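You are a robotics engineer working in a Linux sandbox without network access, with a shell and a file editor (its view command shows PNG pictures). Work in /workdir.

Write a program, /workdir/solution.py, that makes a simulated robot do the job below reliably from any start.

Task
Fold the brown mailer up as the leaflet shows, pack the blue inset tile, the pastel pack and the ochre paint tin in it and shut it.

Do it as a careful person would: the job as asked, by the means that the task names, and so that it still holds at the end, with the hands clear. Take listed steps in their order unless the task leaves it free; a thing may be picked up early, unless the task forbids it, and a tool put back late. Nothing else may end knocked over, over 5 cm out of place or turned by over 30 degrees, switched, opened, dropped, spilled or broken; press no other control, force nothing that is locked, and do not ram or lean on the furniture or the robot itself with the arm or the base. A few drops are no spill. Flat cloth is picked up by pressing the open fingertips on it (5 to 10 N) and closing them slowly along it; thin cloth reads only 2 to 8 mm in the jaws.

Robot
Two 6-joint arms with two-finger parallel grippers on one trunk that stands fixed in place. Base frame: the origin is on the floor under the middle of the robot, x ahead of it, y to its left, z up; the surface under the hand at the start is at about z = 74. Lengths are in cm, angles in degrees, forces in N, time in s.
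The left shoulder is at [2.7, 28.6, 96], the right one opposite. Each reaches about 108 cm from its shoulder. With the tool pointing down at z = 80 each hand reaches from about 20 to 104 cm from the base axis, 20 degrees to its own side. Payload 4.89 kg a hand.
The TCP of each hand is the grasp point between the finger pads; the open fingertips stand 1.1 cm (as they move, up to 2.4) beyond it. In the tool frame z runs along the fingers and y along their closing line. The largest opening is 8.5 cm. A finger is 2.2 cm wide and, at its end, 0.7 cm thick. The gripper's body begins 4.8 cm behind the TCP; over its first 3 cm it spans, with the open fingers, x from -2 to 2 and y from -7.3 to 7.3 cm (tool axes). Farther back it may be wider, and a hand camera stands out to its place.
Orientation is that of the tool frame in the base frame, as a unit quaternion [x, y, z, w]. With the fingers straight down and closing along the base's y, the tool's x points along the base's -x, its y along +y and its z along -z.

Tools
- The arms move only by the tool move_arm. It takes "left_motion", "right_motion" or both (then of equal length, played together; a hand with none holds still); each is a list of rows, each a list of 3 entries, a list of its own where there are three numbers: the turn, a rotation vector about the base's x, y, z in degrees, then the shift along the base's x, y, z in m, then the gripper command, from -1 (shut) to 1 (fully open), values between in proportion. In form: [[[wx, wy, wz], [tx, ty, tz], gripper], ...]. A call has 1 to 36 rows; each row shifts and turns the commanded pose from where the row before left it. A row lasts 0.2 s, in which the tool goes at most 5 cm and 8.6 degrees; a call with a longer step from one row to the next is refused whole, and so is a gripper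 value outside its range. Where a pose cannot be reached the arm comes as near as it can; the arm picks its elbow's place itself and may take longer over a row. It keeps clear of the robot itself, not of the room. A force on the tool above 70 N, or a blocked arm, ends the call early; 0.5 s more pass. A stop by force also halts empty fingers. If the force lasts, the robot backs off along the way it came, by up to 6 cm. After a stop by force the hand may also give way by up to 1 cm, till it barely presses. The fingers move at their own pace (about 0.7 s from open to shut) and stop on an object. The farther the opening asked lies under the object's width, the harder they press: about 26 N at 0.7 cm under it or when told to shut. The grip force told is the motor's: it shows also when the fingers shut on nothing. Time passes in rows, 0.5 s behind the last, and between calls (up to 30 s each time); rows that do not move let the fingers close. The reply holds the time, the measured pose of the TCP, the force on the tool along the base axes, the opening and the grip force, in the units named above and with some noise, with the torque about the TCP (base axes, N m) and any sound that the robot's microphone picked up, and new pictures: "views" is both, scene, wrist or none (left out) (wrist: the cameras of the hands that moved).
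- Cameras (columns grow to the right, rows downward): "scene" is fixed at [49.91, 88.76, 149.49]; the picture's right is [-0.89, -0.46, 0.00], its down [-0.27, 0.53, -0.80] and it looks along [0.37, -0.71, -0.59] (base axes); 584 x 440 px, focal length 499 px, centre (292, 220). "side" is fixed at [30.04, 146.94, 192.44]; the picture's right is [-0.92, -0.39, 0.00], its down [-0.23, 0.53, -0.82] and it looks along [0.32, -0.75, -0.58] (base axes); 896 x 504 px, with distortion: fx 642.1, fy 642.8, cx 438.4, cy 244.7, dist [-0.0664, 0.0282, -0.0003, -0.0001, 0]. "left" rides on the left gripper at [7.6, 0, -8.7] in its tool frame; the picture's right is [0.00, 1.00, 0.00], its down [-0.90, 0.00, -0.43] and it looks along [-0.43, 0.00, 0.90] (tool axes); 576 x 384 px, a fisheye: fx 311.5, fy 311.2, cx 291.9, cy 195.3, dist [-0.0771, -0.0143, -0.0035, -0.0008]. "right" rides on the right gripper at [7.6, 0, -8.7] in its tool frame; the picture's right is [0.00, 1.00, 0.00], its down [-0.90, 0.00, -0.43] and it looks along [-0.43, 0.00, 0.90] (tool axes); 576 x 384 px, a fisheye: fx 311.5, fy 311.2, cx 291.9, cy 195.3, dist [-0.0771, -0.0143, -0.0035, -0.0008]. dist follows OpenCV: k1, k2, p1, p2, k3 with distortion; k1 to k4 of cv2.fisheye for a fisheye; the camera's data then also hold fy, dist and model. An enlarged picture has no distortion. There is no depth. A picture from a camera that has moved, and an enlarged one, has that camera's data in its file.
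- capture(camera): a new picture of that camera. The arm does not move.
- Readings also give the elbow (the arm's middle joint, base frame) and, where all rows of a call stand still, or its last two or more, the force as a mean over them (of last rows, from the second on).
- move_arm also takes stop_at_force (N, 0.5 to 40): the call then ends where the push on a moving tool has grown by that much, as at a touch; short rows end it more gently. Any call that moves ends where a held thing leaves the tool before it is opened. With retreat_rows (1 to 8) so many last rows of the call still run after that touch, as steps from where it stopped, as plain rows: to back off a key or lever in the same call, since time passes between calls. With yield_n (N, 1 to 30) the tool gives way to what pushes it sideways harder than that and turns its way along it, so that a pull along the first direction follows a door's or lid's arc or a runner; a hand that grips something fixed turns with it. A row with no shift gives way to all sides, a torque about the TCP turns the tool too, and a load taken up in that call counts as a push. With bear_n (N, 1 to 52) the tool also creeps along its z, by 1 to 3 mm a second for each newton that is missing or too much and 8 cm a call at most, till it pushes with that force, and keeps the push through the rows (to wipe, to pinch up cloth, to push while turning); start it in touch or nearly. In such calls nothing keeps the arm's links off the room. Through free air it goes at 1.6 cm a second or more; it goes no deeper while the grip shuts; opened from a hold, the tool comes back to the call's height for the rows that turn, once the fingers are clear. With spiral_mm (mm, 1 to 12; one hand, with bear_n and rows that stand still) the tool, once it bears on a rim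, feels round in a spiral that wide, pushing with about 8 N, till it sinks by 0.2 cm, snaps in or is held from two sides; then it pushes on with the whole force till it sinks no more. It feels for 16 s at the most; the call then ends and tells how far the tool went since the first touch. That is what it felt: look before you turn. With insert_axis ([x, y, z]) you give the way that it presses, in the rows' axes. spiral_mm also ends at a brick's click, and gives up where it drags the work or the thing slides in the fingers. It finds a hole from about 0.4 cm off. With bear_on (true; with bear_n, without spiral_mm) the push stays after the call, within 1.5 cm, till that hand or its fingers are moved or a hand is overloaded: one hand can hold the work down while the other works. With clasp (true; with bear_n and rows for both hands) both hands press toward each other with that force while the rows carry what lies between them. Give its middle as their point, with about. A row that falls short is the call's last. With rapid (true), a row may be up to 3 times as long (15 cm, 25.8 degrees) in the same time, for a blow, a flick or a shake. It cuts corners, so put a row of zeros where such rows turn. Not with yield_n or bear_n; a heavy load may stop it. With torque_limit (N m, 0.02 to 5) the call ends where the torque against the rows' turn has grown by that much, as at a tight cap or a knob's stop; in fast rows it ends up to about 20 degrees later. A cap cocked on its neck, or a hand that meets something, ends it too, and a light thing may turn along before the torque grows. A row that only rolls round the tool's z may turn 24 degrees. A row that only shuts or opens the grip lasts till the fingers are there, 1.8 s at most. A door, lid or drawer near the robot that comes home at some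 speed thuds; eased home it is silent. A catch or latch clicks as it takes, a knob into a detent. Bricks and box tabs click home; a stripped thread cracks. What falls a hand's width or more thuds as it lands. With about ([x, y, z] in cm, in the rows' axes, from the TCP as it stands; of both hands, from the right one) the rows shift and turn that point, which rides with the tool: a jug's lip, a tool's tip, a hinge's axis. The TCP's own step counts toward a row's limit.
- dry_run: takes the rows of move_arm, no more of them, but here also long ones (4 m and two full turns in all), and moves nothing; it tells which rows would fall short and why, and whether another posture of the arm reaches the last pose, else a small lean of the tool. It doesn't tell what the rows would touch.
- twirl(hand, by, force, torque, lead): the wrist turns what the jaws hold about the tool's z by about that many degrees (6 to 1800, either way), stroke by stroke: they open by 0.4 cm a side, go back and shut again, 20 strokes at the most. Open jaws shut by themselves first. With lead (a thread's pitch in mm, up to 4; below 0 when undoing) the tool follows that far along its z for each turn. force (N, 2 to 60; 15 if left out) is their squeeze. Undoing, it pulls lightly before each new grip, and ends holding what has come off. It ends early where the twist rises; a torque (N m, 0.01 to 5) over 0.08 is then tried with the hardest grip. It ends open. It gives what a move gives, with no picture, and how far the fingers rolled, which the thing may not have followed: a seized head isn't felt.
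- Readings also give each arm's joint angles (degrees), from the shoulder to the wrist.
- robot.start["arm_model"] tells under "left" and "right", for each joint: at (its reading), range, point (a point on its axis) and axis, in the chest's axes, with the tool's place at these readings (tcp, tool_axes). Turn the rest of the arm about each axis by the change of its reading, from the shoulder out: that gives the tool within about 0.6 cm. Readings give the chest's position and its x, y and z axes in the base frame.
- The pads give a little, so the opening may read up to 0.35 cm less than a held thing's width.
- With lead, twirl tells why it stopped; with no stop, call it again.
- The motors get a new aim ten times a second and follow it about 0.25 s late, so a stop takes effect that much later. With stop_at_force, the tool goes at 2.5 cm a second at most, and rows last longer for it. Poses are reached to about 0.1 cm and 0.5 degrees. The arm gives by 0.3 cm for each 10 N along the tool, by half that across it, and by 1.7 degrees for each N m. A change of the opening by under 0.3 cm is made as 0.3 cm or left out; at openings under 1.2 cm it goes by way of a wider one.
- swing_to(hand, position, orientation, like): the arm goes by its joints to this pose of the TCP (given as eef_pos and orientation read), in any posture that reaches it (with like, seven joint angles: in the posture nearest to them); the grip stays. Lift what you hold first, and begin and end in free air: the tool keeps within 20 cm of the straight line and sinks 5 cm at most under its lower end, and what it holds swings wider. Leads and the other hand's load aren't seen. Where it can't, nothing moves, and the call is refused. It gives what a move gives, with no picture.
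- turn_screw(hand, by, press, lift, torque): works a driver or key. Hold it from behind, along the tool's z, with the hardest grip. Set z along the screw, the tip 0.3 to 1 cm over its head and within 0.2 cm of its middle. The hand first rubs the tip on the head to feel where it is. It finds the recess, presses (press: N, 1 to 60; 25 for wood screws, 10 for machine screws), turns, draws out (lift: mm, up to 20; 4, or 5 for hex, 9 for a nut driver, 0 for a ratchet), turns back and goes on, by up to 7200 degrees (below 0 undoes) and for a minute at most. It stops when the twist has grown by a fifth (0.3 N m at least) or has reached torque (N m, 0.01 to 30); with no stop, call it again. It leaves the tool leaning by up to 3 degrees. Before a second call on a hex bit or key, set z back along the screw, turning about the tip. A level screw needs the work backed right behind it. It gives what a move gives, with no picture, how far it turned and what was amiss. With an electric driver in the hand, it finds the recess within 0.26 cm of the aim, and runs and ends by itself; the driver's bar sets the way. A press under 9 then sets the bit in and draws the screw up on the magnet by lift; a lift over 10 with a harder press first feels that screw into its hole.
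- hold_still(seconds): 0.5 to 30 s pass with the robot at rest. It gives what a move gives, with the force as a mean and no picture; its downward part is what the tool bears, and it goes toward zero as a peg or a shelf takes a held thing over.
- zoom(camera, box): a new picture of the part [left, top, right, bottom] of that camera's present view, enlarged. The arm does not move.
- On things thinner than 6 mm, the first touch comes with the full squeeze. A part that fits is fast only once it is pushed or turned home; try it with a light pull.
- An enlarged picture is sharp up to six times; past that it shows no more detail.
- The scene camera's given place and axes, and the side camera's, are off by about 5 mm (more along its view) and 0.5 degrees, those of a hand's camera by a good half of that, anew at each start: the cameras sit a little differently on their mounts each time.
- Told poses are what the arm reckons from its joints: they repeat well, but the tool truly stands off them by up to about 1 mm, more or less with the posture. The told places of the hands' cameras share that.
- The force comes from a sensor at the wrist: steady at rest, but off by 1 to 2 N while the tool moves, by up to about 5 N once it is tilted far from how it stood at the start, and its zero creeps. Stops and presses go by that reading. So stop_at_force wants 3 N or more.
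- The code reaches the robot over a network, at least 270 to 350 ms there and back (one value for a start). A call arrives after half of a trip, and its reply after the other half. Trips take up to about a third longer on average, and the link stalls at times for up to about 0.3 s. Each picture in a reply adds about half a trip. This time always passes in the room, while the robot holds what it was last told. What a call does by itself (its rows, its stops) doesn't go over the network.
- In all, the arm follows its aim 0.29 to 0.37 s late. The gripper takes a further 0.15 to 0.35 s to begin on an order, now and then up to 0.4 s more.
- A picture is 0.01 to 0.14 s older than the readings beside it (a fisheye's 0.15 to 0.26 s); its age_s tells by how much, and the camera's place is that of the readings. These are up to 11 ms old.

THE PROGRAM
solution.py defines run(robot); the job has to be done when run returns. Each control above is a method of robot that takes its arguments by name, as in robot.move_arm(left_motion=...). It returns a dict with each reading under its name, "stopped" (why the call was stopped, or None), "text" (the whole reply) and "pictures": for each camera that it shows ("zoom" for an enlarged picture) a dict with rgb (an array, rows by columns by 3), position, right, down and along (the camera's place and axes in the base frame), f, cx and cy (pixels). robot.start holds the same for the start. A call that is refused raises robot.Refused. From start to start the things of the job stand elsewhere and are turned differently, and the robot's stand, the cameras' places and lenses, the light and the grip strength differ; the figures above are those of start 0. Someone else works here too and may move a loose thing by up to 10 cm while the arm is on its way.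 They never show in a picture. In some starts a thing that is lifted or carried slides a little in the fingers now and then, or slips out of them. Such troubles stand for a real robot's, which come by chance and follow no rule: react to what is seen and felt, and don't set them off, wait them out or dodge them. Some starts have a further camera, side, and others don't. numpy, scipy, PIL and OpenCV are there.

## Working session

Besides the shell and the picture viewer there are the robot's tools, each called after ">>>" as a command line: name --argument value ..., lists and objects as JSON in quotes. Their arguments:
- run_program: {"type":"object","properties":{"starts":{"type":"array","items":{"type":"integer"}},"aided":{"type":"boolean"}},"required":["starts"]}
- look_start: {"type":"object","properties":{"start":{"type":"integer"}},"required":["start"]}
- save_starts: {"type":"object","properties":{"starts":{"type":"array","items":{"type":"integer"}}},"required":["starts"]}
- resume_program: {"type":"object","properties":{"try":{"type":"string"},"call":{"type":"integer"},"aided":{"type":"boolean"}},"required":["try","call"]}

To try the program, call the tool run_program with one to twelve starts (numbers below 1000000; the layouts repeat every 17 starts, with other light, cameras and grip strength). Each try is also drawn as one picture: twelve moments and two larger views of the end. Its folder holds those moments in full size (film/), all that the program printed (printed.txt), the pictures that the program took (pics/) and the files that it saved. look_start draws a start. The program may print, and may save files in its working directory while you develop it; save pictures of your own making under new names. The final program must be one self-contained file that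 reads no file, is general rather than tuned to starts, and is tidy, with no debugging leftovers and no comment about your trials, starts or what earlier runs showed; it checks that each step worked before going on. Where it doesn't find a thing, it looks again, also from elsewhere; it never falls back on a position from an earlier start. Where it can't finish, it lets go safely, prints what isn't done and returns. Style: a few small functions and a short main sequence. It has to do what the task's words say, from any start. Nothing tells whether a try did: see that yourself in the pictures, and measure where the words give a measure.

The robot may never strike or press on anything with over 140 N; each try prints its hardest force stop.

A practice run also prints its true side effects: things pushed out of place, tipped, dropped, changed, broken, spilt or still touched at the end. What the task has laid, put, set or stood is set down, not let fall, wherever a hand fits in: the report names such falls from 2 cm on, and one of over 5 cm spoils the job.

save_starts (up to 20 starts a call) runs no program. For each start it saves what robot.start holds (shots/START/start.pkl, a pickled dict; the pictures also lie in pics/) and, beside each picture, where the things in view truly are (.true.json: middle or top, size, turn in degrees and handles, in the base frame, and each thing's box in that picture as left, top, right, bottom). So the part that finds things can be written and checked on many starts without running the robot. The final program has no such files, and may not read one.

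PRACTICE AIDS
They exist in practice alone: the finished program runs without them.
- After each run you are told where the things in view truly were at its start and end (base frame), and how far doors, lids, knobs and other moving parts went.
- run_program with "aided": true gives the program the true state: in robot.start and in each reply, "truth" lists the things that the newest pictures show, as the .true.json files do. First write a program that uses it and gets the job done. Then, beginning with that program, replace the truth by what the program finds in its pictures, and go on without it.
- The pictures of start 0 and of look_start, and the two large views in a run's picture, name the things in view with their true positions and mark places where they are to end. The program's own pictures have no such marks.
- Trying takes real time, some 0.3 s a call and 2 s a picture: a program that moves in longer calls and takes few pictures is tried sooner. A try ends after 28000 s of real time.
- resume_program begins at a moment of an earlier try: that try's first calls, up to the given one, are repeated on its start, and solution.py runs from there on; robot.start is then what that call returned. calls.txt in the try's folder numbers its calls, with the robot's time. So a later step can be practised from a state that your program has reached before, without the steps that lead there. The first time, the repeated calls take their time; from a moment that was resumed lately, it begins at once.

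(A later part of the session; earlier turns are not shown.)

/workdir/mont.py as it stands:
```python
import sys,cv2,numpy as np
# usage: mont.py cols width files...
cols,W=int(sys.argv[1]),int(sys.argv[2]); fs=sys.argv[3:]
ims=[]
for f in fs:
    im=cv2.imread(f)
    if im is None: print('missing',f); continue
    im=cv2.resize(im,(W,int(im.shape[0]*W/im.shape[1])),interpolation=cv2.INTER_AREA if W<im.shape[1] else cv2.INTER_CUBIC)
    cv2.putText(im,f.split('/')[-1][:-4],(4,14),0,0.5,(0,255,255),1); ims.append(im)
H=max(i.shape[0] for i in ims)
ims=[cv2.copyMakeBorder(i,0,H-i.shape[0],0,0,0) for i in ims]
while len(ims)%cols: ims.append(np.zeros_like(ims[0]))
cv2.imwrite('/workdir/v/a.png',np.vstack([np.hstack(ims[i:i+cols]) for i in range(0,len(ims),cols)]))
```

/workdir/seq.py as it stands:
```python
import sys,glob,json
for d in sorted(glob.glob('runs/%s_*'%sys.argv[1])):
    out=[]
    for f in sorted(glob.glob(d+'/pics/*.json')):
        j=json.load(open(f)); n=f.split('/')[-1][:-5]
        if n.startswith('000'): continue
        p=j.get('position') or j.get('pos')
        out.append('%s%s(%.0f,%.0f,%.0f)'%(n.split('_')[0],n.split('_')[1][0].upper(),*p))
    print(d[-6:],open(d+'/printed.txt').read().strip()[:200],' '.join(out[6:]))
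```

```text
truly, at the end (base frame, cm): brown mailer middle [67.8, -4.8, 74.1], turned -88.0 degrees; blue inset tile middle [65.2, -1.9, 75.1], turned -88.0 degrees; brown mailer inside top [68.2, -4.8, 74.3], turned -88.0 degrees; pastel pack middle [68.2, -8.2, 75.1], turned 2.0 degrees; ochre paint tin middle [70.6, -1.8, 75.1], turned -80.0 degrees; brown mailer right wall top middle [68.2, -14.8, 80.5], turned to 87.3 degrees (shut 90.0, open 0.0); brown mailer left wall top middle [67.4, 5.2, 80.5], turned to 89.6 degrees (shut 90.0, open 0.0); brown mailer right outer wall middle [68.2, -15.2, 77.3], turned to 89.6 degrees (shut 90.0, open 0.0); brown mailer right front ear middle [64.6, -14.9, 77.2], turned to 89.6 degrees (shut 90.0, open 0.0); brown mailer right inner wall middle [68.1, -14.4, 77.4], turned to 92.0 degrees (shut 90.0, open 0.0); brown mailer left outer wall middle [67.4, 5.5, 77.3], turned to 89.6 degrees (shut 90.0, open 0.0); brown mailer right lid wing middle [68.1, -13.8, 77.9], turned to 94.8 degrees (shut 90.0, open 0.0); brown mailer left front ear middle [63.9, 5.1, 77.2], turned to 89.6 degrees (shut 90.0, open 0.0); brown mailer right back ear middle [71.6, -14.7, 77.1], turned to 89.6 degrees (shut 90.0, open 0.0); brown mailer left inner wall middle [67.4, 4.8, 77.4], turned to 89.8 degrees (shut 90.0, open 0.0); brown mailer left lid wing middle [67.5, 4.2, 77.9], turned to 93.8 degrees (shut 90.0, open 0.0)
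truly, parts that move: brown mailer right front ear turns from 90 (shut) to 0 (open) degrees: -0 at the start, -4.6 to 158.3 on the way, 89.6 at the end; brown mailer front wall turns from 90 (shut) to 0 (open) degrees: 0 at the start, 0 to 137 on the way, 89.4 at the end; brown mailer left inner wall turns from 90 (shut) to 0 (open) degrees: 0 at the start, 0 to 98.9 on the way, 89.8 at the end; brown mailer left wall top turns from 90 (shut) to 0 (open) degrees: 0 at the start, -0.1 to 99.4 on the way, 89.6 at the end; brown mailer left outer wall turns from 90 (shut) to 0 (open) degrees: 0 at the start, 0 to 90.4 on the way, 89.6 at the end; brown mailer right outer wall turns from 90 (shut) to 0 (open) degrees: 0 at the start, 0 to 90.4 on the way, 89.6 at the end; brown mailer left back ear turns from 90 (shut) to 0 (open) degrees: 0 at the start, -26.1 to 147.8 on the way, 89.6 at the end; brown mailer right wall top turns from 90 (shut) to 0 (open) degrees: 0 at the start, -0.2 to 99.2 on the way, 87.3 at the end

start 71519: the program ran to its end; ended at 802 s after 309 calls; force stops 0; side effects: none; picture: runs/060_start71519/film.png
truly, at the start (base frame, cm): brown mailer middle [70.6, 3.4, 74.1], turned -101.0 degrees; blue inset tile middle [83.0, 28.3, 74.8], turned -108.0 degrees; brown mailer inside top [71.0, 3.3, 74.3], turned -101.0 degrees; pastel pack middle [67.7, -28.0, 74.8], turned 19.0 degrees; ochre paint tin middle [76.9, -32.4, 74.8], turned -62.0 degrees; brown mailer right inner wall middle [66.8, -16.7, 74.1], turned to 0.0 degrees (shut 90.0, open 0.0); brown mailer right wall top middle [67.5, -13.3, 74.1], turned to 0.0 degrees (shut 90.0, open 0.0); brown mailer right front ear middle [59.0, -7.5, 74.1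], turned to -0.0 degrees (shut 90.0, open 0.0); brown mailer right outer wall middle [68.1, -9.9, 74.1], turned to 0.0 degrees (shut 90.0, open 0.0); brown mailer left front ear middle [63.7, 17.8, 74.1], turned to -0.0 degrees (shut 90.0, open 0.0); brown mailer front wall middle [61.3, 5.1, 74.1], turned to 0.0 degrees (shut 90.0, open 0.0); brown mailer right back ear middle [77.5, -11.0, 74.1], turned to 0.0 degrees (shut 90.0, open 0.0); brown mailer left outer wall middle [73.1, 16.6, 74.1], turned to 0.0 degrees (shut 90.0, open 0.0); brown mailer left wall top middle [73.8, 20.1, 74.1], turned to 0.0 degrees (shut 90.0, open 0.0); brown mailer left inner wall middle [74.4, 23.4, 74.1], turned to 0.0 degrees (shut 90.0, open 0.0); brown mailer right lid wing middle [87.2, -11.5, 74.1], turned to 0.0 degrees (shut 90.0, open 0.0)
truly, at the end (base frame, cm): brown mailer middle [67.1, -4.7, 74.1], turned -90.0 degrees; blue inset tile middle [64.2, -1.7, 75.1], turned -91.0 degrees; brown mailer inside top [67.5, -4.8, 74.3], turned -90.0 degrees; pastel pack middle [67.6, -8.2, 75.1], turned 0.0 degrees; ochre paint tin middle [70.3, -1.3, 75.1], turned -75.0 degrees; brown mailer right wall top middle [67.0, -14.8, 80.4], turned to 91.4 degrees (shut 90.0, open 0.0); brown mailer left wall top middle [67.2, 5.3, 80.4], turned to 92.2 degrees (shut 90.0, open 0.0); brown mailer right outer wall middle [67.0, -15.1, 77.3], turned to 89.6 degrees (shut 90.0, open 0.0); brown mailer right front ear middle [63.5, -14.7, 77.2], turned to 89.6 degrees (shut 90.0, open 0.0); brown mailer left outer wall middle [67.2, 5.6, 77.3], turned to 89.6 degrees (shut 90.0, open 0.0); brown mailer left front ear middle [63.6, 5.3, 77.2], turned to 89.6 degrees (shut 90.0, open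 0.0); brown mailer right inner wall middle [67.0, -14.4, 77.3], turned to 88.0 degrees (shut 90.0, open 0.0); brown mailer right lid wing middle [67.0, -13.8, 77.9], turned to 94.1 degrees (shut 90.0, open 0.0); brown mailer left inner wall middle [67.2, 4.9, 77.3], turned to 87.1 degrees (shut 90.0, open 0.0); brown mailer left lid wing middle [67.2, 4.3, 77.9], turned to 93.7 degrees (shut 90.0, open 0.0); brown mailer right back ear middle [70.5, -14.8, 77.1], turned to 89.6 degrees (shut 90.0, open 0.0)
truly, parts that move: brown mailer right inner wall turns from 90 (shut) to 0 (open) degrees: 0 at the start, 0 to 109.1 on the way, 88 at the end; brown mailer right wall top turns from 90 (shut) to 0 (open) degrees: 0 at the start, -0.1 to 99.4 on the way, 91.4 at the end; brown mailer right front ear turns from 90 (shut) to 0 (open) degrees: -0 at the start, -6 to 158.7 on the way, 89.6 at the end; brown mailer right outer wall turns from 90 (shut) to 0 (open) degrees: 0 at the start, 0 to 90.4 on the way, 89.6 at the end; brown mailer left front ear turns from 90 (shut) to 0 (open) degrees: -0 at the start, -6 to 162.3 on the way, 89.6 at the end; brown mailer front wall turns from 90 (shut) to 0 (open) degrees: 0 at the start, 0 to 137.7 on the way, 89.3 at the end; brown mailer right back ear turns from 90 (shut) to 0 (open) degrees: 0 at the start, -54.8 to 147.6 on the way, 89.6 at the end; brown mailer left outer wall turns from 90 (shut) to 0 (open) degrees: 0 at the start, 0 to 90.4 on the way, 89.6 at the end

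start 71520: the program ran to its end; ended at 775 s after 295 calls; force stops 0; side effects: none; picture: runs/060_start71520/film.png
truly, at the start (base frame, cm): brown mailer middle [71.3, -2.1, 74.1], turned -100.0 degrees; blue inset tile middle [80.7, 33.3, 74.8], turned -80.0 degrees; brown mailer inside top [71.7, -2.1, 74.3], turned -100.0 degrees; pastel pack middle [71.0, -30.7, 74.8], turned -12.0 degrees; ochre paint tin middle [91.3, -25.0, 74.8], turned -102.0 degrees; brown mailer right inner wall middle [67.8, -22.2, 74.1], turned to 0.0 degrees (shut 90.0, open 0.0); brown mailer right wall top middle [68.4, -18.8, 74.1], turned to 0.0 degrees (shut 90.0, open 0.0); brown mailer left front ear middle [64.1, 12.2, 74.1], turned to -0.0 degrees (shut 90.0, open 0.0); brown mailer right outer wall middle [69.0, -15.4, 74.1], turned to 0.0 degrees (shut 90.0, open 0.0); brown mailer right front ear middle [59.8, -13.2, 74.1], turned to -0.0 degrees (shut 90.0, open 0.0); brown mailer right back ear middle [78.4, -16.3, 74.1], turned to 0.0 degrees (shut 90.0, open 0.0); brown mailer front wall middle [61.9, -0.5, 74.1], turned to 0.0 degrees (shut 90.0, open 0.0); brown mailer left wall top middle [74.1, 14.7, 74.1], turned to 0.0 degrees (shut 90.0, open 0.0); brown mailer left inner wall middle [74.7, 18.1, 74.1], turned to 0.0 degrees (shut 90.0, open 0.0); brown mailer left outer wall middle [73.5, 11.2, 74.1], turned to 0.0 degrees (shut 90.0, open 0.0); brown mailer right lid wing middle [88.1, -16.7, 74.1], turned to 0.0 degrees (shut 90.0, open 0.0)
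truly, at the end (base frame, cm): brown mailer middle [67.5, -4.5, 74.1], turned -90.0 degrees; blue inset tile middle [64.9, -1.5, 75.1], turned -90.0 degrees; brown mailer inside top [67.9, -4.5, 74.3], turned -90.0 degrees; pastel pack middle [67.8, -7.8, 75.1], turned 0.0 degrees; ochre paint tin middle [70.5, -1.4, 75.1], turned -115.0 degrees; brown mailer right wall top middle [67.4, -14.5, 80.4], turned to 91.7 degrees (shut 90.0, open 0.0); brown mailer left wall top middle [67.6, 5.5, 80.5], turned to 90.3 degrees (shut 90.0, open 0.0); brown mailer right outer wall middle [67.4, -14.8, 77.3], turned to 89.6 degrees (shut 90.0, open 0.0); brown mailer left outer wall middle [67.6, 5.9, 77.3], turned to 89.6 degrees (shut 90.0, open 0.0); brown mailer right front ear middle [63.9, -14.5, 77.2], turned to 89.6 degrees (shut 90.0, open 0.0); brown mailer left front ear middle [64.0, 5.5, 77.2], turned to 89.8 degrees (shut 90.0, open 0.0); brown mailer right inner wall middle [67.4, -14.1, 77.3], turned to 87.6 degrees (shut 90.0, open 0.0); brown mailer right lid wing middle [67.4, -13.6, 77.9], turned to 93.0 degrees (shut 90.0, open 0.0); brown mailer left inner wall middle [67.6, 5.2, 77.3], turned to 89.0 degrees (shut 90.0, open 0.0); brown mailer left lid wing middle [67.6, 4.6, 77.9], turned to 92.4 degrees (shut 90.0, open 0.0); brown mailer right back ear middle [70.9, -14.5, 77.1], turned to 89.6 degrees (shut 90.0, open 0.0)
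truly, parts that move: brown mailer right inner wall turns from 90 (shut) to 0 (open) degrees: 0 at the start, 0 to 109.4 on the way, 87.6 at the end; brown mailer right wall top turns from 90 (shut) to 0 (open) degrees: 0 at the start, -0.2 to 99.4 on the way, 91.7 at the end; brown mailer left front ear turns from 90 (shut) to 0 (open) degrees: -0 at the start, -10.7 to 160.8 on the way, 89.8 at the end; brown mailer right outer wall turns from 90 (shut) to 0 (open) degrees: 0 at the start, 0 to 90.4 on the way, 89.6 at the end; brown mailer right front ear turns from 90 (shut) to 0 (open) degrees: -0 at the start, -10.7 to 158.3 on the way, 89.6 at the end; brown mailer right back ear turns from 90 (shut) to 0 (open) degrees: 0 at the start, -51.5 to 148.9 on the way, 89.6 at the end; brown mailer front wall turns from 90 (shut) to 0 (open) degrees: 0 at the start, 0 to 140 on the way, 89.3 at the end; brown mailer left wall top turns from 90 (shut) to 0 (open) degrees: 0 at the start, -0.2 to 99.4 on the way, 90.3 at the end

start 71521: the program ran to its end; ended at 753 s after 291 calls; force stops 0; side effects: none; picture: runs/060_start71521/film.png
truly, at the start (base frame, cm): brown mailer middle [72.3, -1.5, 74.1], turned -114.0 degrees; blue inset tile middle [65.0, 21.6, 74.8], turned -93.0 degrees; brown mailer inside top [72.6, -1.6, 74.3], turned -114.0 degrees; pastel pack middle [73.8, -38.6, 74.8], turned -32.0 degrees; ochre paint tin middle [83.9, -31.4, 74.8], turned -53.0 degrees; brown mailer right inner wall middle [64.0, -20.1, 74.1], turned to 0.0 degrees (shut 90.0, open 0.0); brown mailer right wall top middle [65.4, -17.0, 74.1], turned to 0.0 degrees (shut 90.0, open 0.0); brown mailer front wall middle [63.6, 2.4,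 74.1], turned to 0.0 degrees (shut 90.0, open 0.0); brown mailer left front ear middle [68.9, 14.1, 74.1], turned to -0.0 degrees (shut 90.0, open 0.0); brown mailer right outer wall middle [66.8, -13.8, 74.1], turned to 0.0 degrees (shut 90.0, open 0.0); brown mailer right back ear middle [75.7, -17.1, 74.1], turned to 0.0 degrees (shut 90.0, open 0.0); brown mailer right front ear middle [58.5, -9.4, 74.1], turned to -0.0 degrees (shut 90.0, open 0.0); brown mailer left outer wall middle [77.8, 10.9, 74.1], turned to 0.0 degrees (shut 90.0, open 0.0); brown mailer left wall top middle [79.2, 14.0, 74.1], turned to 0.0 degrees (shut 90.0, open 0.0); brown mailer right lid wing middle [85.0, -19.8, 74.1], turned to 0.0 degrees (shut 90.0, open 0.0); brown mailer left inner wall middle [80.6, 17.2, 74.1], turned to 0.0 degrees (shut 90.0, open 0.0)
truly, at the end (base frame, cm): brown mailer middle [67.8, -4.4, 74.1], turned -90.0 degrees; blue inset tile middle [65.2, -1.3, 75.1], turned -90.0 degrees; brown mailer inside top [68.2, -4.4, 74.3], turned -90.0 degrees; pastel pack middle [67.9, -7.7, 75.1], turned 0.0 degrees; ochre paint tin middle [70.6, -1.5, 75.1], turned -70.0 degrees; brown mailer right wall top middle [67.7, -14.4, 80.4], turned to 91.3 degrees (shut 90.0, open 0.0); brown mailer left wall top middle [67.9, 5.6, 80.4], turned to 90.9 degrees (shut 90.0, open 0.0); brown mailer right outer wall middle [67.7, -14.7, 77.3], turned to 89.6 degrees (shut 90.0, open 0.0); brown mailer right front ear middle [64.1, -14.4, 77.2], turned to 89.6 degrees (shut 90.0, open 0.0); brown mailer left outer wall middle [67.9, 6.0, 77.3], turned to 89.6 degrees (shut 90.0, open 0.0); brown mailer left front ear middle [64.3, 5.7, 77.2], turned to 89.6 degrees (shut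 90.0, open 0.0); brown mailer right inner wall middle [67.7, -14.0, 77.3], turned to 88.0 degrees (shut 90.0, open 0.0); brown mailer right lid wing middle [67.7, -13.5, 77.9], turned to 92.4 degrees (shut 90.0, open 0.0); brown mailer left inner wall middle [67.9, 5.2, 77.3], turned to 88.4 degrees (shut 90.0, open 0.0); brown mailer left lid wing middle [67.8, 4.7, 77.9], turned to 93.1 degrees (shut 90.0, open 0.0); brown mailer right back ear middle [71.2, -14.4, 77.1], turned to 89.6 degrees (shut 90.0, open 0.0)
truly, parts that move: brown mailer right inner wall turns from 90 (shut) to 0 (open) degrees: 0 at the start, 0 to 109.5 on the way, 88 at the end; brown mailer right wall top turns from 90 (shut) to 0 (open) degrees: 0 at the start, -0.1 to 99.5 on the way, 91.3 at the end; brown mailer front wall turns from 90 (shut) to 0 (open) degrees: 0 at the start, 0 to 138.7 on the way, 89.2 at the end; brown mailer left front ear turns from 90 (shut) to 0 (open) degrees: -0 at the start, -7.9 to 164.1 on the way, 89.6 at the end; brown mailer right outer wall turns from 90 (shut) to 0 (open) degrees: 0 at the start, 0 to 90.4 on the way, 89.6 at the end; brown mailer right back ear turns from 90 (shut) to 0 (open) degrees: 0 at the start, -43.1 to 150.5 on the way, 89.6 at the end; brown mailer right front ear turns from 90 (shut) to 0 (open) degrees: -0 at the start, -7.9 to 156.2 on the way, 89.6 at the end; brown mailer left outer wall turns from 90 (shut) to 0 (open) degrees: 0 at the start, 0 to 90.5 on the way, 89.6 at the end

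start 71522: the program ran to its end; ended at 813 s after 310 calls; force stops 0; side effects: none; picture: runs/060_start71522/film.png
truly, at the start (base frame, cm): brown mailer middle [73.8, -5.6, 74.1], turned -78.0 degrees; blue inset tile middle [75.7, 36.7, 74.8], turned -108.0 degrees; brown mailer inside top [74.2, -5.5, 74.3], turned -78.0 degrees; pastel pack middle [67.6, -34.1, 74.8], turned -1.0 degrees; ochre paint tin middle [88.7, -35.0, 74.8], turned -98.0 degrees; brown mailer left inner wall middle [69.4, 14.3, 74.1], turned to 0.0 degrees (shut 90.0, open 0.0); brown mailer left wall top middle [70.1, 11.0, 74.1], turned to 0.0 degrees (shut 90.0, open 0.0); brown mailer left outer wall middle [70.9, 7.6, 74.1], turned to 0.0 degrees (shut 90.0, open 0.0); brown mailer right front ear middle [67.4, -20.2, 74.1], turned to -0.0 degrees (shut 90.0, open 0.0); brown mailer left front ear middle [61.8, 4.9, 74.1], turned to -0.0 degrees (shut 90.0, open 0.0); brown mailer left back ear middle [80.2, 9.0, 74.1], turned to 0.0 degrees (shut 90.0, open 0.0); brown mailer right inner wall middle [78.2, -25.6, 74.1], turned to 0.0 degrees (shut 90.0, open 0.0); brown mailer right wall top middle [77.5, -22.2, 74.1], turned to 0.0 degrees (shut 90.0, open 0.0); brown mailer right outer wall middle [76.7, -18.8, 74.1], turned to 0.0 degrees (shut 90.0, open 0.0); brown mailer front wall middle [64.5, -7.7, 74.1], turned to 0.0 degrees (shut 90.0, open 0.0); brown mailer left lid wing middle [89.9, 9.8, 74.1], turned to 0.0 degrees (shut 90.0, open 0.0)
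truly, at the end (base frame, cm): brown mailer middle [67.9, -4.6, 74.1], turned -88.0 degrees; blue inset tile middle [65.4, -1.6, 75.1], turned -88.0 degrees; brown mailer inside top [68.3, -4.5, 74.3], turned -88.0 degrees; pastel pack middle [68.3, -7.9, 75.1], turned 2.0 degrees; ochre paint tin middle [70.8, -1.6, 75.1], turned -109.0 degrees; brown mailer right wall top middle [68.3, -14.6, 80.5], turned to 88.3 degrees (shut 90.0, open 0.0); brown mailer left wall top middle [67.5, 5.5, 80.5], turned to 87.4 degrees (shut 90.0, open 0.0); brown mailer right outer wall middle [68.3, -14.9, 77.3], turned to 89.6 degrees (shut 90.0, open 0.0); brown mailer right front ear middle [64.8, -14.7, 77.2], turned to 89.6 degrees (shut 90.0, open 0.0); brown mailer left outer wall middle [67.5, 5.8, 77.3], turned to 89.6 degrees (shut 90.0, open 0.0); brown mailer right inner wall middle [68.3, -14.2, 77.4], turned to 91.1 degrees (shut 90.0, open 0.0); brown mailer left front ear middle [64.0, 5.3, 77.2], turned to 89.6 degrees (shut 90.0, open 0.0); brown mailer right lid wing middle [68.3, -13.6, 77.9], turned to 93.6 degrees (shut 90.0, open 0.0); brown mailer left inner wall middle [67.5, 5.1, 77.4], turned to 91.9 degrees (shut 90.0, open 0.0); brown mailer left lid wing middle [67.6, 4.5, 77.9], turned to 93.3 degrees (shut 90.0, open 0.0); brown mailer right back ear middle [71.8, -14.4, 77.1], turned to 89.6 degrees (shut 90.0, open 0.0)
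truly, parts that move: brown mailer left inner wall turns from 90 (shut) to 0 (open) degrees: 0 at the start, 0 to 109.8 on the way, 91.9 at the end; brown mailer left wall top turns from 90 (shut) to 0 (open) degrees: 0 at the start, -0.2 to 99.2 on the way, 87.4 at the end; brown mailer left outer wall turns from 90 (shut) to 0 (open) degrees: 0 at the start, 0 to 90.4 on the way, 89.6 at the end; brown mailer right front ear turns from 90 (shut) to 0 (open) degrees: -0 at the start, -5.4 to 159.4 on the way, 89.6 at the end; brown mailer left front ear turns from 90 (shut) to 0 (open) degrees: -0 at the start, -5.4 to 156.6 on the way, 89.6 at the end; brown mailer left back ear turns from 90 (shut) to 0 (open) degrees: 0 at the start, -29 to 147.8 on the way, 89.6 at the end; brown mailer right inner wall turns from 90 (shut) to 0 (open) degrees: 0 at the start, 0 to 109.7 on the way, 91.1 at the end; brown mailer right wall top turns from 90 (shut) to 0 (open) degrees: 0 at the start, -0.2 to 99.2 on the way, 88.3 at the end

start 71523: the program ran to its end; ended at 596 s after 266 calls; force stops 0; side effects: none; picture: runs/060_start71523/film.png
truly, at the start (base frame, cm): brown mailer middle [72.4, -5.1, 74.1], turned -118.0 degrees; blue inset tile middle [69.0, 34.3, 74.8], turned -54.0 degrees; brown mailer inside top [72.8, -5.3, 74.3], turned -118.0 degrees; pastel pack middle [74.9, -29.6, 74.8], turned 2.0 degrees; ochre paint tin middle [78.8, -36.8, 74.8], turned -93.0 degrees; brown mailer front wall middle [64.0, -0.6, 74.1], turned to 0.0 degrees (shut 90.0, open 0.0); brown mailer left front ear middle [70.2, 10.7, 74.1], turned to -0.0 degrees (shut 90.0, open 0.0); brown mailer right inner wall middle [62.8, -23.1,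 74.1], turned to 0.0 degrees (shut 90.0, open 0.0); brown mailer right front ear middle [58.0, -12.0, 74.1], turned to -0.0 degrees (shut 90.0, open 0.0); brown mailer right wall top middle [64.4, -20.1, 74.1], turned to 0.0 degrees (shut 90.0, open 0.0); brown mailer left outer wall middle [78.8, 6.8, 74.1], turned to 0.0 degrees (shut 90.0, open 0.0); brown mailer right back ear middle [74.6, -20.9, 74.1], turned to 0.0 degrees (shut 90.0, open 0.0); brown mailer left wall top middle [80.5, 9.9, 74.1], turned to 0.0 degrees (shut 90.0, open 0.0); brown mailer right outer wall middle [66.0, -17.0, 74.1], turned to 0.0 degrees (shut 90.0, open 0.0); brown mailer left inner wall middle [82.1, 12.9, 74.1], turned to 0.0 degrees (shut 90.0, open 0.0); brown mailer right lid wing middle [83.8, -24.3, 74.1], turned to 0.0 degrees (shut 90.0, open 0.0)
truly, at the end (base frame, cm): brown mailer middle [66.7, -7.1, 74.1], turned -78.0 degrees; blue inset tile middle [69.0, 34.3, 74.8], turned -54.0 degrees; brown mailer inside top [67.1, -7.1, 74.3], turned -78.0 degrees; pastel pack middle [68.0, -42.7, 74.8], turned 2.0 degrees; ochre paint tin middle [67.4, -20.2, 74.8], turned -87.0 degrees; brown mailer right lid wing middle [76.0, -16.9, 86.8], turned to -11.7 degrees (shut 90.0, open 0.0); brown mailer tuck flap middle [73.1, -5.7, 95.7], turned to -0.0 degrees (shut 90.0, open 0.0); brown mailer right wall top middle [68.8, -16.9, 80.4], turned to 91.5 degrees (shut 90.0, open 0.0); brown mailer right outer wall middle [68.9, -17.3, 77.3], turned to 89.6 degrees (shut 90.0, open 0.0); brown mailer left lid wing middle [71.1, 5.6, 86.8], turned to -12.1 degrees (shut 90.0, open 0.0); brown mailer right front ear middle [65.4, -17.7, 77.2], turned to 89.6 degrees (shut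 90.0, open 0.0); brown mailer right inner wall middle [68.8, -16.6, 77.3], turned to 87.8 degrees (shut 90.0, open 0.0); brown mailer lid middle [73.1, -5.7, 86.7], turned to 0.1 degrees (shut 90.0, open 0.0); brown mailer right back ear middle [72.3, -16.2, 77.2], turned to 89.6 degrees (shut 90.0, open 0.0); brown mailer front wall middle [60.4, -8.5, 77.3], turned to 89.8 degrees (shut 90.0, open 0.0); brown mailer back wall middle [73.0, -5.8, 77.3], turned to 89.4 degrees (shut 90.0, open 0.0)
truly, parts that move: brown mailer front wall turns from 90 (shut) to 0 (open) degrees: 0 at the start, 0 to 138.4 on the way, 89.8 at the end; brown mailer left front ear turns from 90 (shut) to 0 (open) degrees: -0 at the start, -7.4 to 164.7 on the way, 89.6 at the end; brown mailer right inner wall turns from 90 (shut) to 0 (open) degrees: 0 at the start, 0 to 110.2 on the way, 87.8 at the end; brown mailer right front ear turns from 90 (shut) to 0 (open) degrees: -0 at the start, -7.4 to 157.4 on the way, 89.6 at the end; brown mailer right wall top turns from 90 (shut) to 0 (open) degrees: 0 at the start, -0.2 to 99.5 on the way, 91.5 at the end; brown mailer left outer wall turns from 90 (shut) to 0 (open) degrees: 0 at the start, 0 to 90.4 on the way, 89.6 at the end; brown mailer right back ear turns from 90 (shut) to 0 (open) degrees: 0 at the start, -52.2 to 149.7 on the way, 89.6 at the end; brown mailer left wall top turns from 90 (shut) to 0 (open) degrees: 0 at the start, -0.2 to 99.3 on the way, 92.8 at the end
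Stopped, because the ochre paint tin could not be packed. Not done: pack the items, shut the mailer.

start 71524: the program ran to its end; ended at 802 s after 309 calls; force stops 0; side effects: none; picture: runs/060_start71524/film.png
truly, at the start (base frame, cm): brown mailer middle [74.0, -2.3, 74.1], turned -93.0 degrees; blue inset tile middle [86.7, 24.6, 74.8], turned -54.0 degrees; brown mailer inside top [74.4, -2.3, 74.3], turned -93.0 degrees; pastel pack middle [68.5, -33.8, 74.8], turned -32.0 degrees; ochre paint tin middle [86.0, -23.9, 74.8], turned -82.0 degrees; brown mailer left front ear middle [65.3, 11.1, 74.1], turned to -0.0 degrees (shut 90.0, open 0.0); brown mailer right inner wall middle [72.9, -22.7, 74.1], turned to 0.0 degrees (shut 90.0, open 0.0); brown mailer right wall top middle [73.1, -19.3, 74.1], turned to 0.0 degrees (shut 90.0, open 0.0); brown mailer right front ear middle [63.9, -14.6, 74.1], turned to -0.0 degrees (shut 90.0, open 0.0); brown mailer right outer wall middle [73.3, -15.8, 74.1], turned to 0.0 degrees (shut 90.0, open 0.0); brown mailer left inner wall middle [75.1, 18.1, 74.1], turned to 0.0 degrees (shut 90.0, open 0.0); brown mailer left wall top middle [74.9, 14.7, 74.1], turned to 0.0 degrees (shut 90.0, open 0.0); brown mailer left outer wall middle [74.7, 11.2, 74.1], turned to 0.0 degrees (shut 90.0, open 0.0); brown mailer front wall middle [64.5, -1.8, 74.1], turned to 0.0 degrees (shut 90.0, open 0.0); brown mailer right back ear middle [82.7, -15.6, 74.1], turned to 0.0 degrees (shut 90.0, open 0.0); brown mailer left back ear middle [84.1, 10.0, 74.1], turned to 0.0 degrees (shut 90.0, open 0.0)
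truly, at the end (base frame, cm): brown mailer middle [67.2, -4.4, 74.1], turned -89.0 degrees; blue inset tile middle [64.8, -1.5, 75.1], turned 1.0 degrees; ochre paint tin middle [70.1, -1.7, 75.1], turned -91.0 degrees; brown mailer right wall top middle [67.4, -14.4, 80.5], turned to 87.9 degrees (shut 90.0, open 0.0); brown mailer left wall top middle [67.1, 5.6, 80.5], turned to 87.3 degrees (shut 90.0, open 0.0); brown mailer right outer wall middle [67.4, -14.7, 77.3], turned to 89.6 degrees (shut 90.0, open 0.0); brown mailer right front ear middle [63.8, -14.5, 77.2], turned to 89.6 degrees (shut 90.0, open 0.0); brown mailer left outer wall middle [67.1, 6.0, 77.3], turned to 89.6 degrees (shut 90.0, open 0.0); brown mailer right inner wall middle [67.3, -14.0, 77.4], turned to 91.4 degrees (shut 90.0, open 0.0); brown mailer left front ear middle [63.5, 5.6, 77.2], turned to 89.6 degrees (shut 90.0, open 0.0); brown mailer right lid wing middle [67.3, -13.5, 77.9], turned to 92.9 degrees (shut 90.0, open 0.0); brown mailer left inner wall middle [67.1, 5.2, 77.4], turned to 92.0 degrees (shut 90.0, open 0.0); brown mailer right back ear middle [70.8, -14.4, 77.1], turned to 89.6 degrees (shut 90.0, open 0.0); brown mailer left lid wing middle [67.1, 4.7, 77.9], turned to 93.0 degrees (shut 90.0, open 0.0); brown mailer left back ear middle [70.6, 5.7, 77.1], turned to 89.6 degrees (shut 90.0, open 0.0); brown mailer lid middle [67.2, -4.4, 80.2], turned to 90.8 degrees (shut 90.0, open 0.0)
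truly, parts that move: brown mailer left front ear turns from 90 (shut) to 0 (open) degrees: -0 at the start, -5.6 to 158.8 on the way, 89.6 at the end; brown mailer right inner wall turns from 90 (shut) to 0 (open) degrees: 0 at the start, 0 to 109.6 on the way, 91.4 at the end; brown mailer right wall top turns from 90 (shut) to 0 (open) degrees: 0 at the start, -0.1 to 99.4 on the way, 87.9 at the end; brown mailer right front ear turns from 90 (shut) to 0 (open) degrees: -0 at the start, -5.6 to 157.3 on the way, 89.6 at the end; brown mailer right outer wall turns from 90 (shut) to 0 (open) degrees: 0 at the start, 0 to 90.4 on the way, 89.6 at the end; brown mailer left inner wall turns from 90 (shut) to 0 (open) degrees: 0 at the start, 0 to 109.8 on the way, 92 at the end; brown mailer left wall top turns from 90 (shut) to 0 (open) degrees: 0 at the start, -0.1 to 99.3 on the way, 87.3 at the end; brown mailer left outer wall turns from 90 (shut) to 0 (open) degrees: 0 at the start, 0 to 90.4 on the way, 89.6 at the end
```

```bash
cd /workdir; python3 seq.py 060 | cut -c1-8,130-700; sed -n '200,266p' runs/060_start71523/calls.txt | sed 's/ s move_arm//; s/ s capture/C/' | tr '\n' ';'; ls runs/060_start71523/pics/*.png | tail -18 | tr '\n' ' '; python3 mont.py 4 440 $(ls runs/060_start71523/pics/*_right.png | tail -17 | head -12)
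```

```text
t71513  -7,107) 216L(76,31,96) 218L(76,31,88) 231L(59,-3,106) 234R(64,-45,95) 236R(65,-45,87) 249R(59,-7,106) 322L(63,20,95)
t71514  22,112) 065L(66,22,112) 066R(66,-22,113) 075L(66,22,112) 076R(66,-22,112) 156L(59,17,100) 234R(70,-43,92) 236R(73,-42,85) 249R(59,-6,106) 252L(66,42,96) 254L(66,42,88) 267L(59,-3,107) 270R(60,-43,95) 272R(62,-43,87) 285R(59,-6,106) 358L(64,20,95)
t71515  1,-42,92) 203R(74,-41,85) 216R(59,-6,107) 220L(68,27,96) 222L(68,27,88) 235L(59,-2,106) 238R(64,-47,95) 240R(65,-46,87) 253R(59,-6,107) 326L(64,20,95)
t71516  -22,112) 070L(66,22,113) 071R(66,-22,112) 151L(60,17,100) 227R(71,-38,92) 229R(74,-37,84) 242R(59,-6,107) 245L(76,40,96) 247L(76,39,88) 260L(59,-2,107) 264R(62,-39,95) 266R(63,-39,87) 279R(59,-6,107) 351L(65,21,95)
t71517  ,113) 076L(66,22,113) 077R(66,-22,112) 086L(66,22,112) 087R(66,-22,113) 096L(66,22,112) 097R(66,-22,113) 174L(58,17,100) 249R(68,-37,92) 251R(72,-37,84) 264R(58,-6,106) 266R(56,-7,106) 269L(72,33,96) 271L(72,33,88) 284L(58,-2,107) 288R(58,-44,95) 290R(60,-43,87) 303R(58,-6,107) 376L(63,21,95)
t71518  -22,113) 071L(66,22,113) 072R(66,-22,113) 152L(59,16,100) 231R(71,-47,92) 233R(74,-46,85) 246R(59,-7,107) 249L(68,28,96) 251L(68,28,88) 264L(59,-3,106) 268R(65,-53,95) 270R(66,-53,87) 283R(59,-6,107) 355L(64,20,95)
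t71519  ,113) 076L(66,22,113) 077R(66,-22,112) 156L(58,17,100) 232R(65,-36,92) 234R(68,-36,84) 247R(58,-6,107) 251L(75,42,96) 253L(75,41,88) 266L(58,-3,106) 268L(56,-3,106) 271R(57,-45,95) 273R(58,-44,87) 286R(58,-7,106) 358L(64,20,95)
t71520  -22,112) 143L(59,17,100) 219R(71,-36,92) 221R(74,-35,84) 234R(59,-6,107) 238L(73,32,96) 240L(73,32,88) 253L(59,-2,106) 256R(60,-39,95) 258R(62,-39,87) 271R(59,-6,107) 344L(64,20,95)
t71521  22,113) 138L(59,17,100) 214R(70,-35,92) 216R(72,-35,84) 229R(59,-6,106) 233L(65,40,96) 235L(65,39,88) 248L(59,-2,106) 251R(64,-33,95) 253R(65,-33,87) 266R(59,-6,106) 339L(65,21,95)
t71522  -22,113) 070L(66,22,112) 071R(66,-22,113) 159L(59,17,100) 235R(71,-45,92) 237R(74,-44,84) 250R(60,-7,106) 253L(68,39,96) 255L(69,39,88) 268L(59,-3,106) 271R(57,-44,95) 273R(58,-44,87) 286R(59,-7,107) 358L(64,20,95)
t71523 S65,-30,87) 035L(66,22,112) 036R(66,-22,112) 045L(66,22,112) 046R(66,-22,112) 055L(66,22,112) 056R(66,-22,113) 065L(66,22,112) 066R(66,-22,113) 075L(66,22,112) 076R(66,-22,112) 156L(59,17,100) 232R(64,-40,92) 234R(67,-40,84) 244R(59,-6,107) 248R(62,-40,92) 250R(65,-39,85) 260R(59,-6,107) 264R(52,-21,92) 266R(55,-20,85) 273R(59,-6,106) 275L(66,22,113) 276R(66,-22,113) 279R(52,-23,92) 282R(55,-21,85) 291R(60,-8,106) 294R(52,-23,92) 296R(55,-22,85) 306R(59,-10,106)
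t71524  ,113) 075L(66,22,113) 076R(66,-22,113) 156L(59,17,100) 232R(70,-37,92) 234R(73,-37,85) 247R(59,-6,107) 250L(81,39,96) 252L(81,38,88) 265L(59,-2,106) 267L(57,-2,106) 270R(58,-36,95) 273R(59,-36,87) 285R(59,-6,107) 358L(64,20,95)
200 471.6;201 472.8;202 475.4;203 477.4;204 477.7C;205 480.6;206 482.5;207 482.8C;208 484.7;209 485.0C;210 487.0;211 489.1;212 491.5;213 492.7;214 494.1;215 498.2;216 500.4;217 503.2;218 506.1;219 506.4C;220 510.2;221 512.8;222 513.2C;223 515.1;224 515.5C;225 517.5;226 519.6;227 520.8;228 522.4;229 524.5;230 526.5;231 526.9C;232 529.3;233 529.7C;234 530.2C;235 533.3;236 535.2;237 535.6C;238 537.4;239 537.8C;240 539.8;241 541.8;242 547.8;243 549.0;244 551.0;245 552.6;246 554.5;247 556.5;248 556.9C;249 560.6;250 562.7;251 563.1C;252 565.0;253 565.4C;254 567.4;255 569.3;256 575.3;257 576.5;258 578.1;259 579.6;260 581.6;261 584.5;262 584.8C;263 588.5;264 591.4;265 592.5;266 595.3;runs/060_start71523/pics/156_left.png runs/060_start71523/pics/232_right.png runs/060_start71523/pics/234_right.png runs/060_start71523/pics/244_right.png runs/060_start71523/pics/248_right.png runs/060_start71523/pics/250_right.png runs/060_start71523/pics/260_right.png runs/060_start71523/pics/264_right.png runs/060_start71523/pics/266_right.png runs/060_start71523/pics/273_right.png runs/060_start71523/pics/275_left.png runs/060_start71523/pics/276_right.png runs/060_start71523/pics/279_right.png runs/060_start71523/pics/282_right.png runs/060_start71523/pics/291_right.png runs/060_start71523/pics/294_right.png runs/060_start71523/pics/296_right.png runs/060_start71523/pics/306_right.png 
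```

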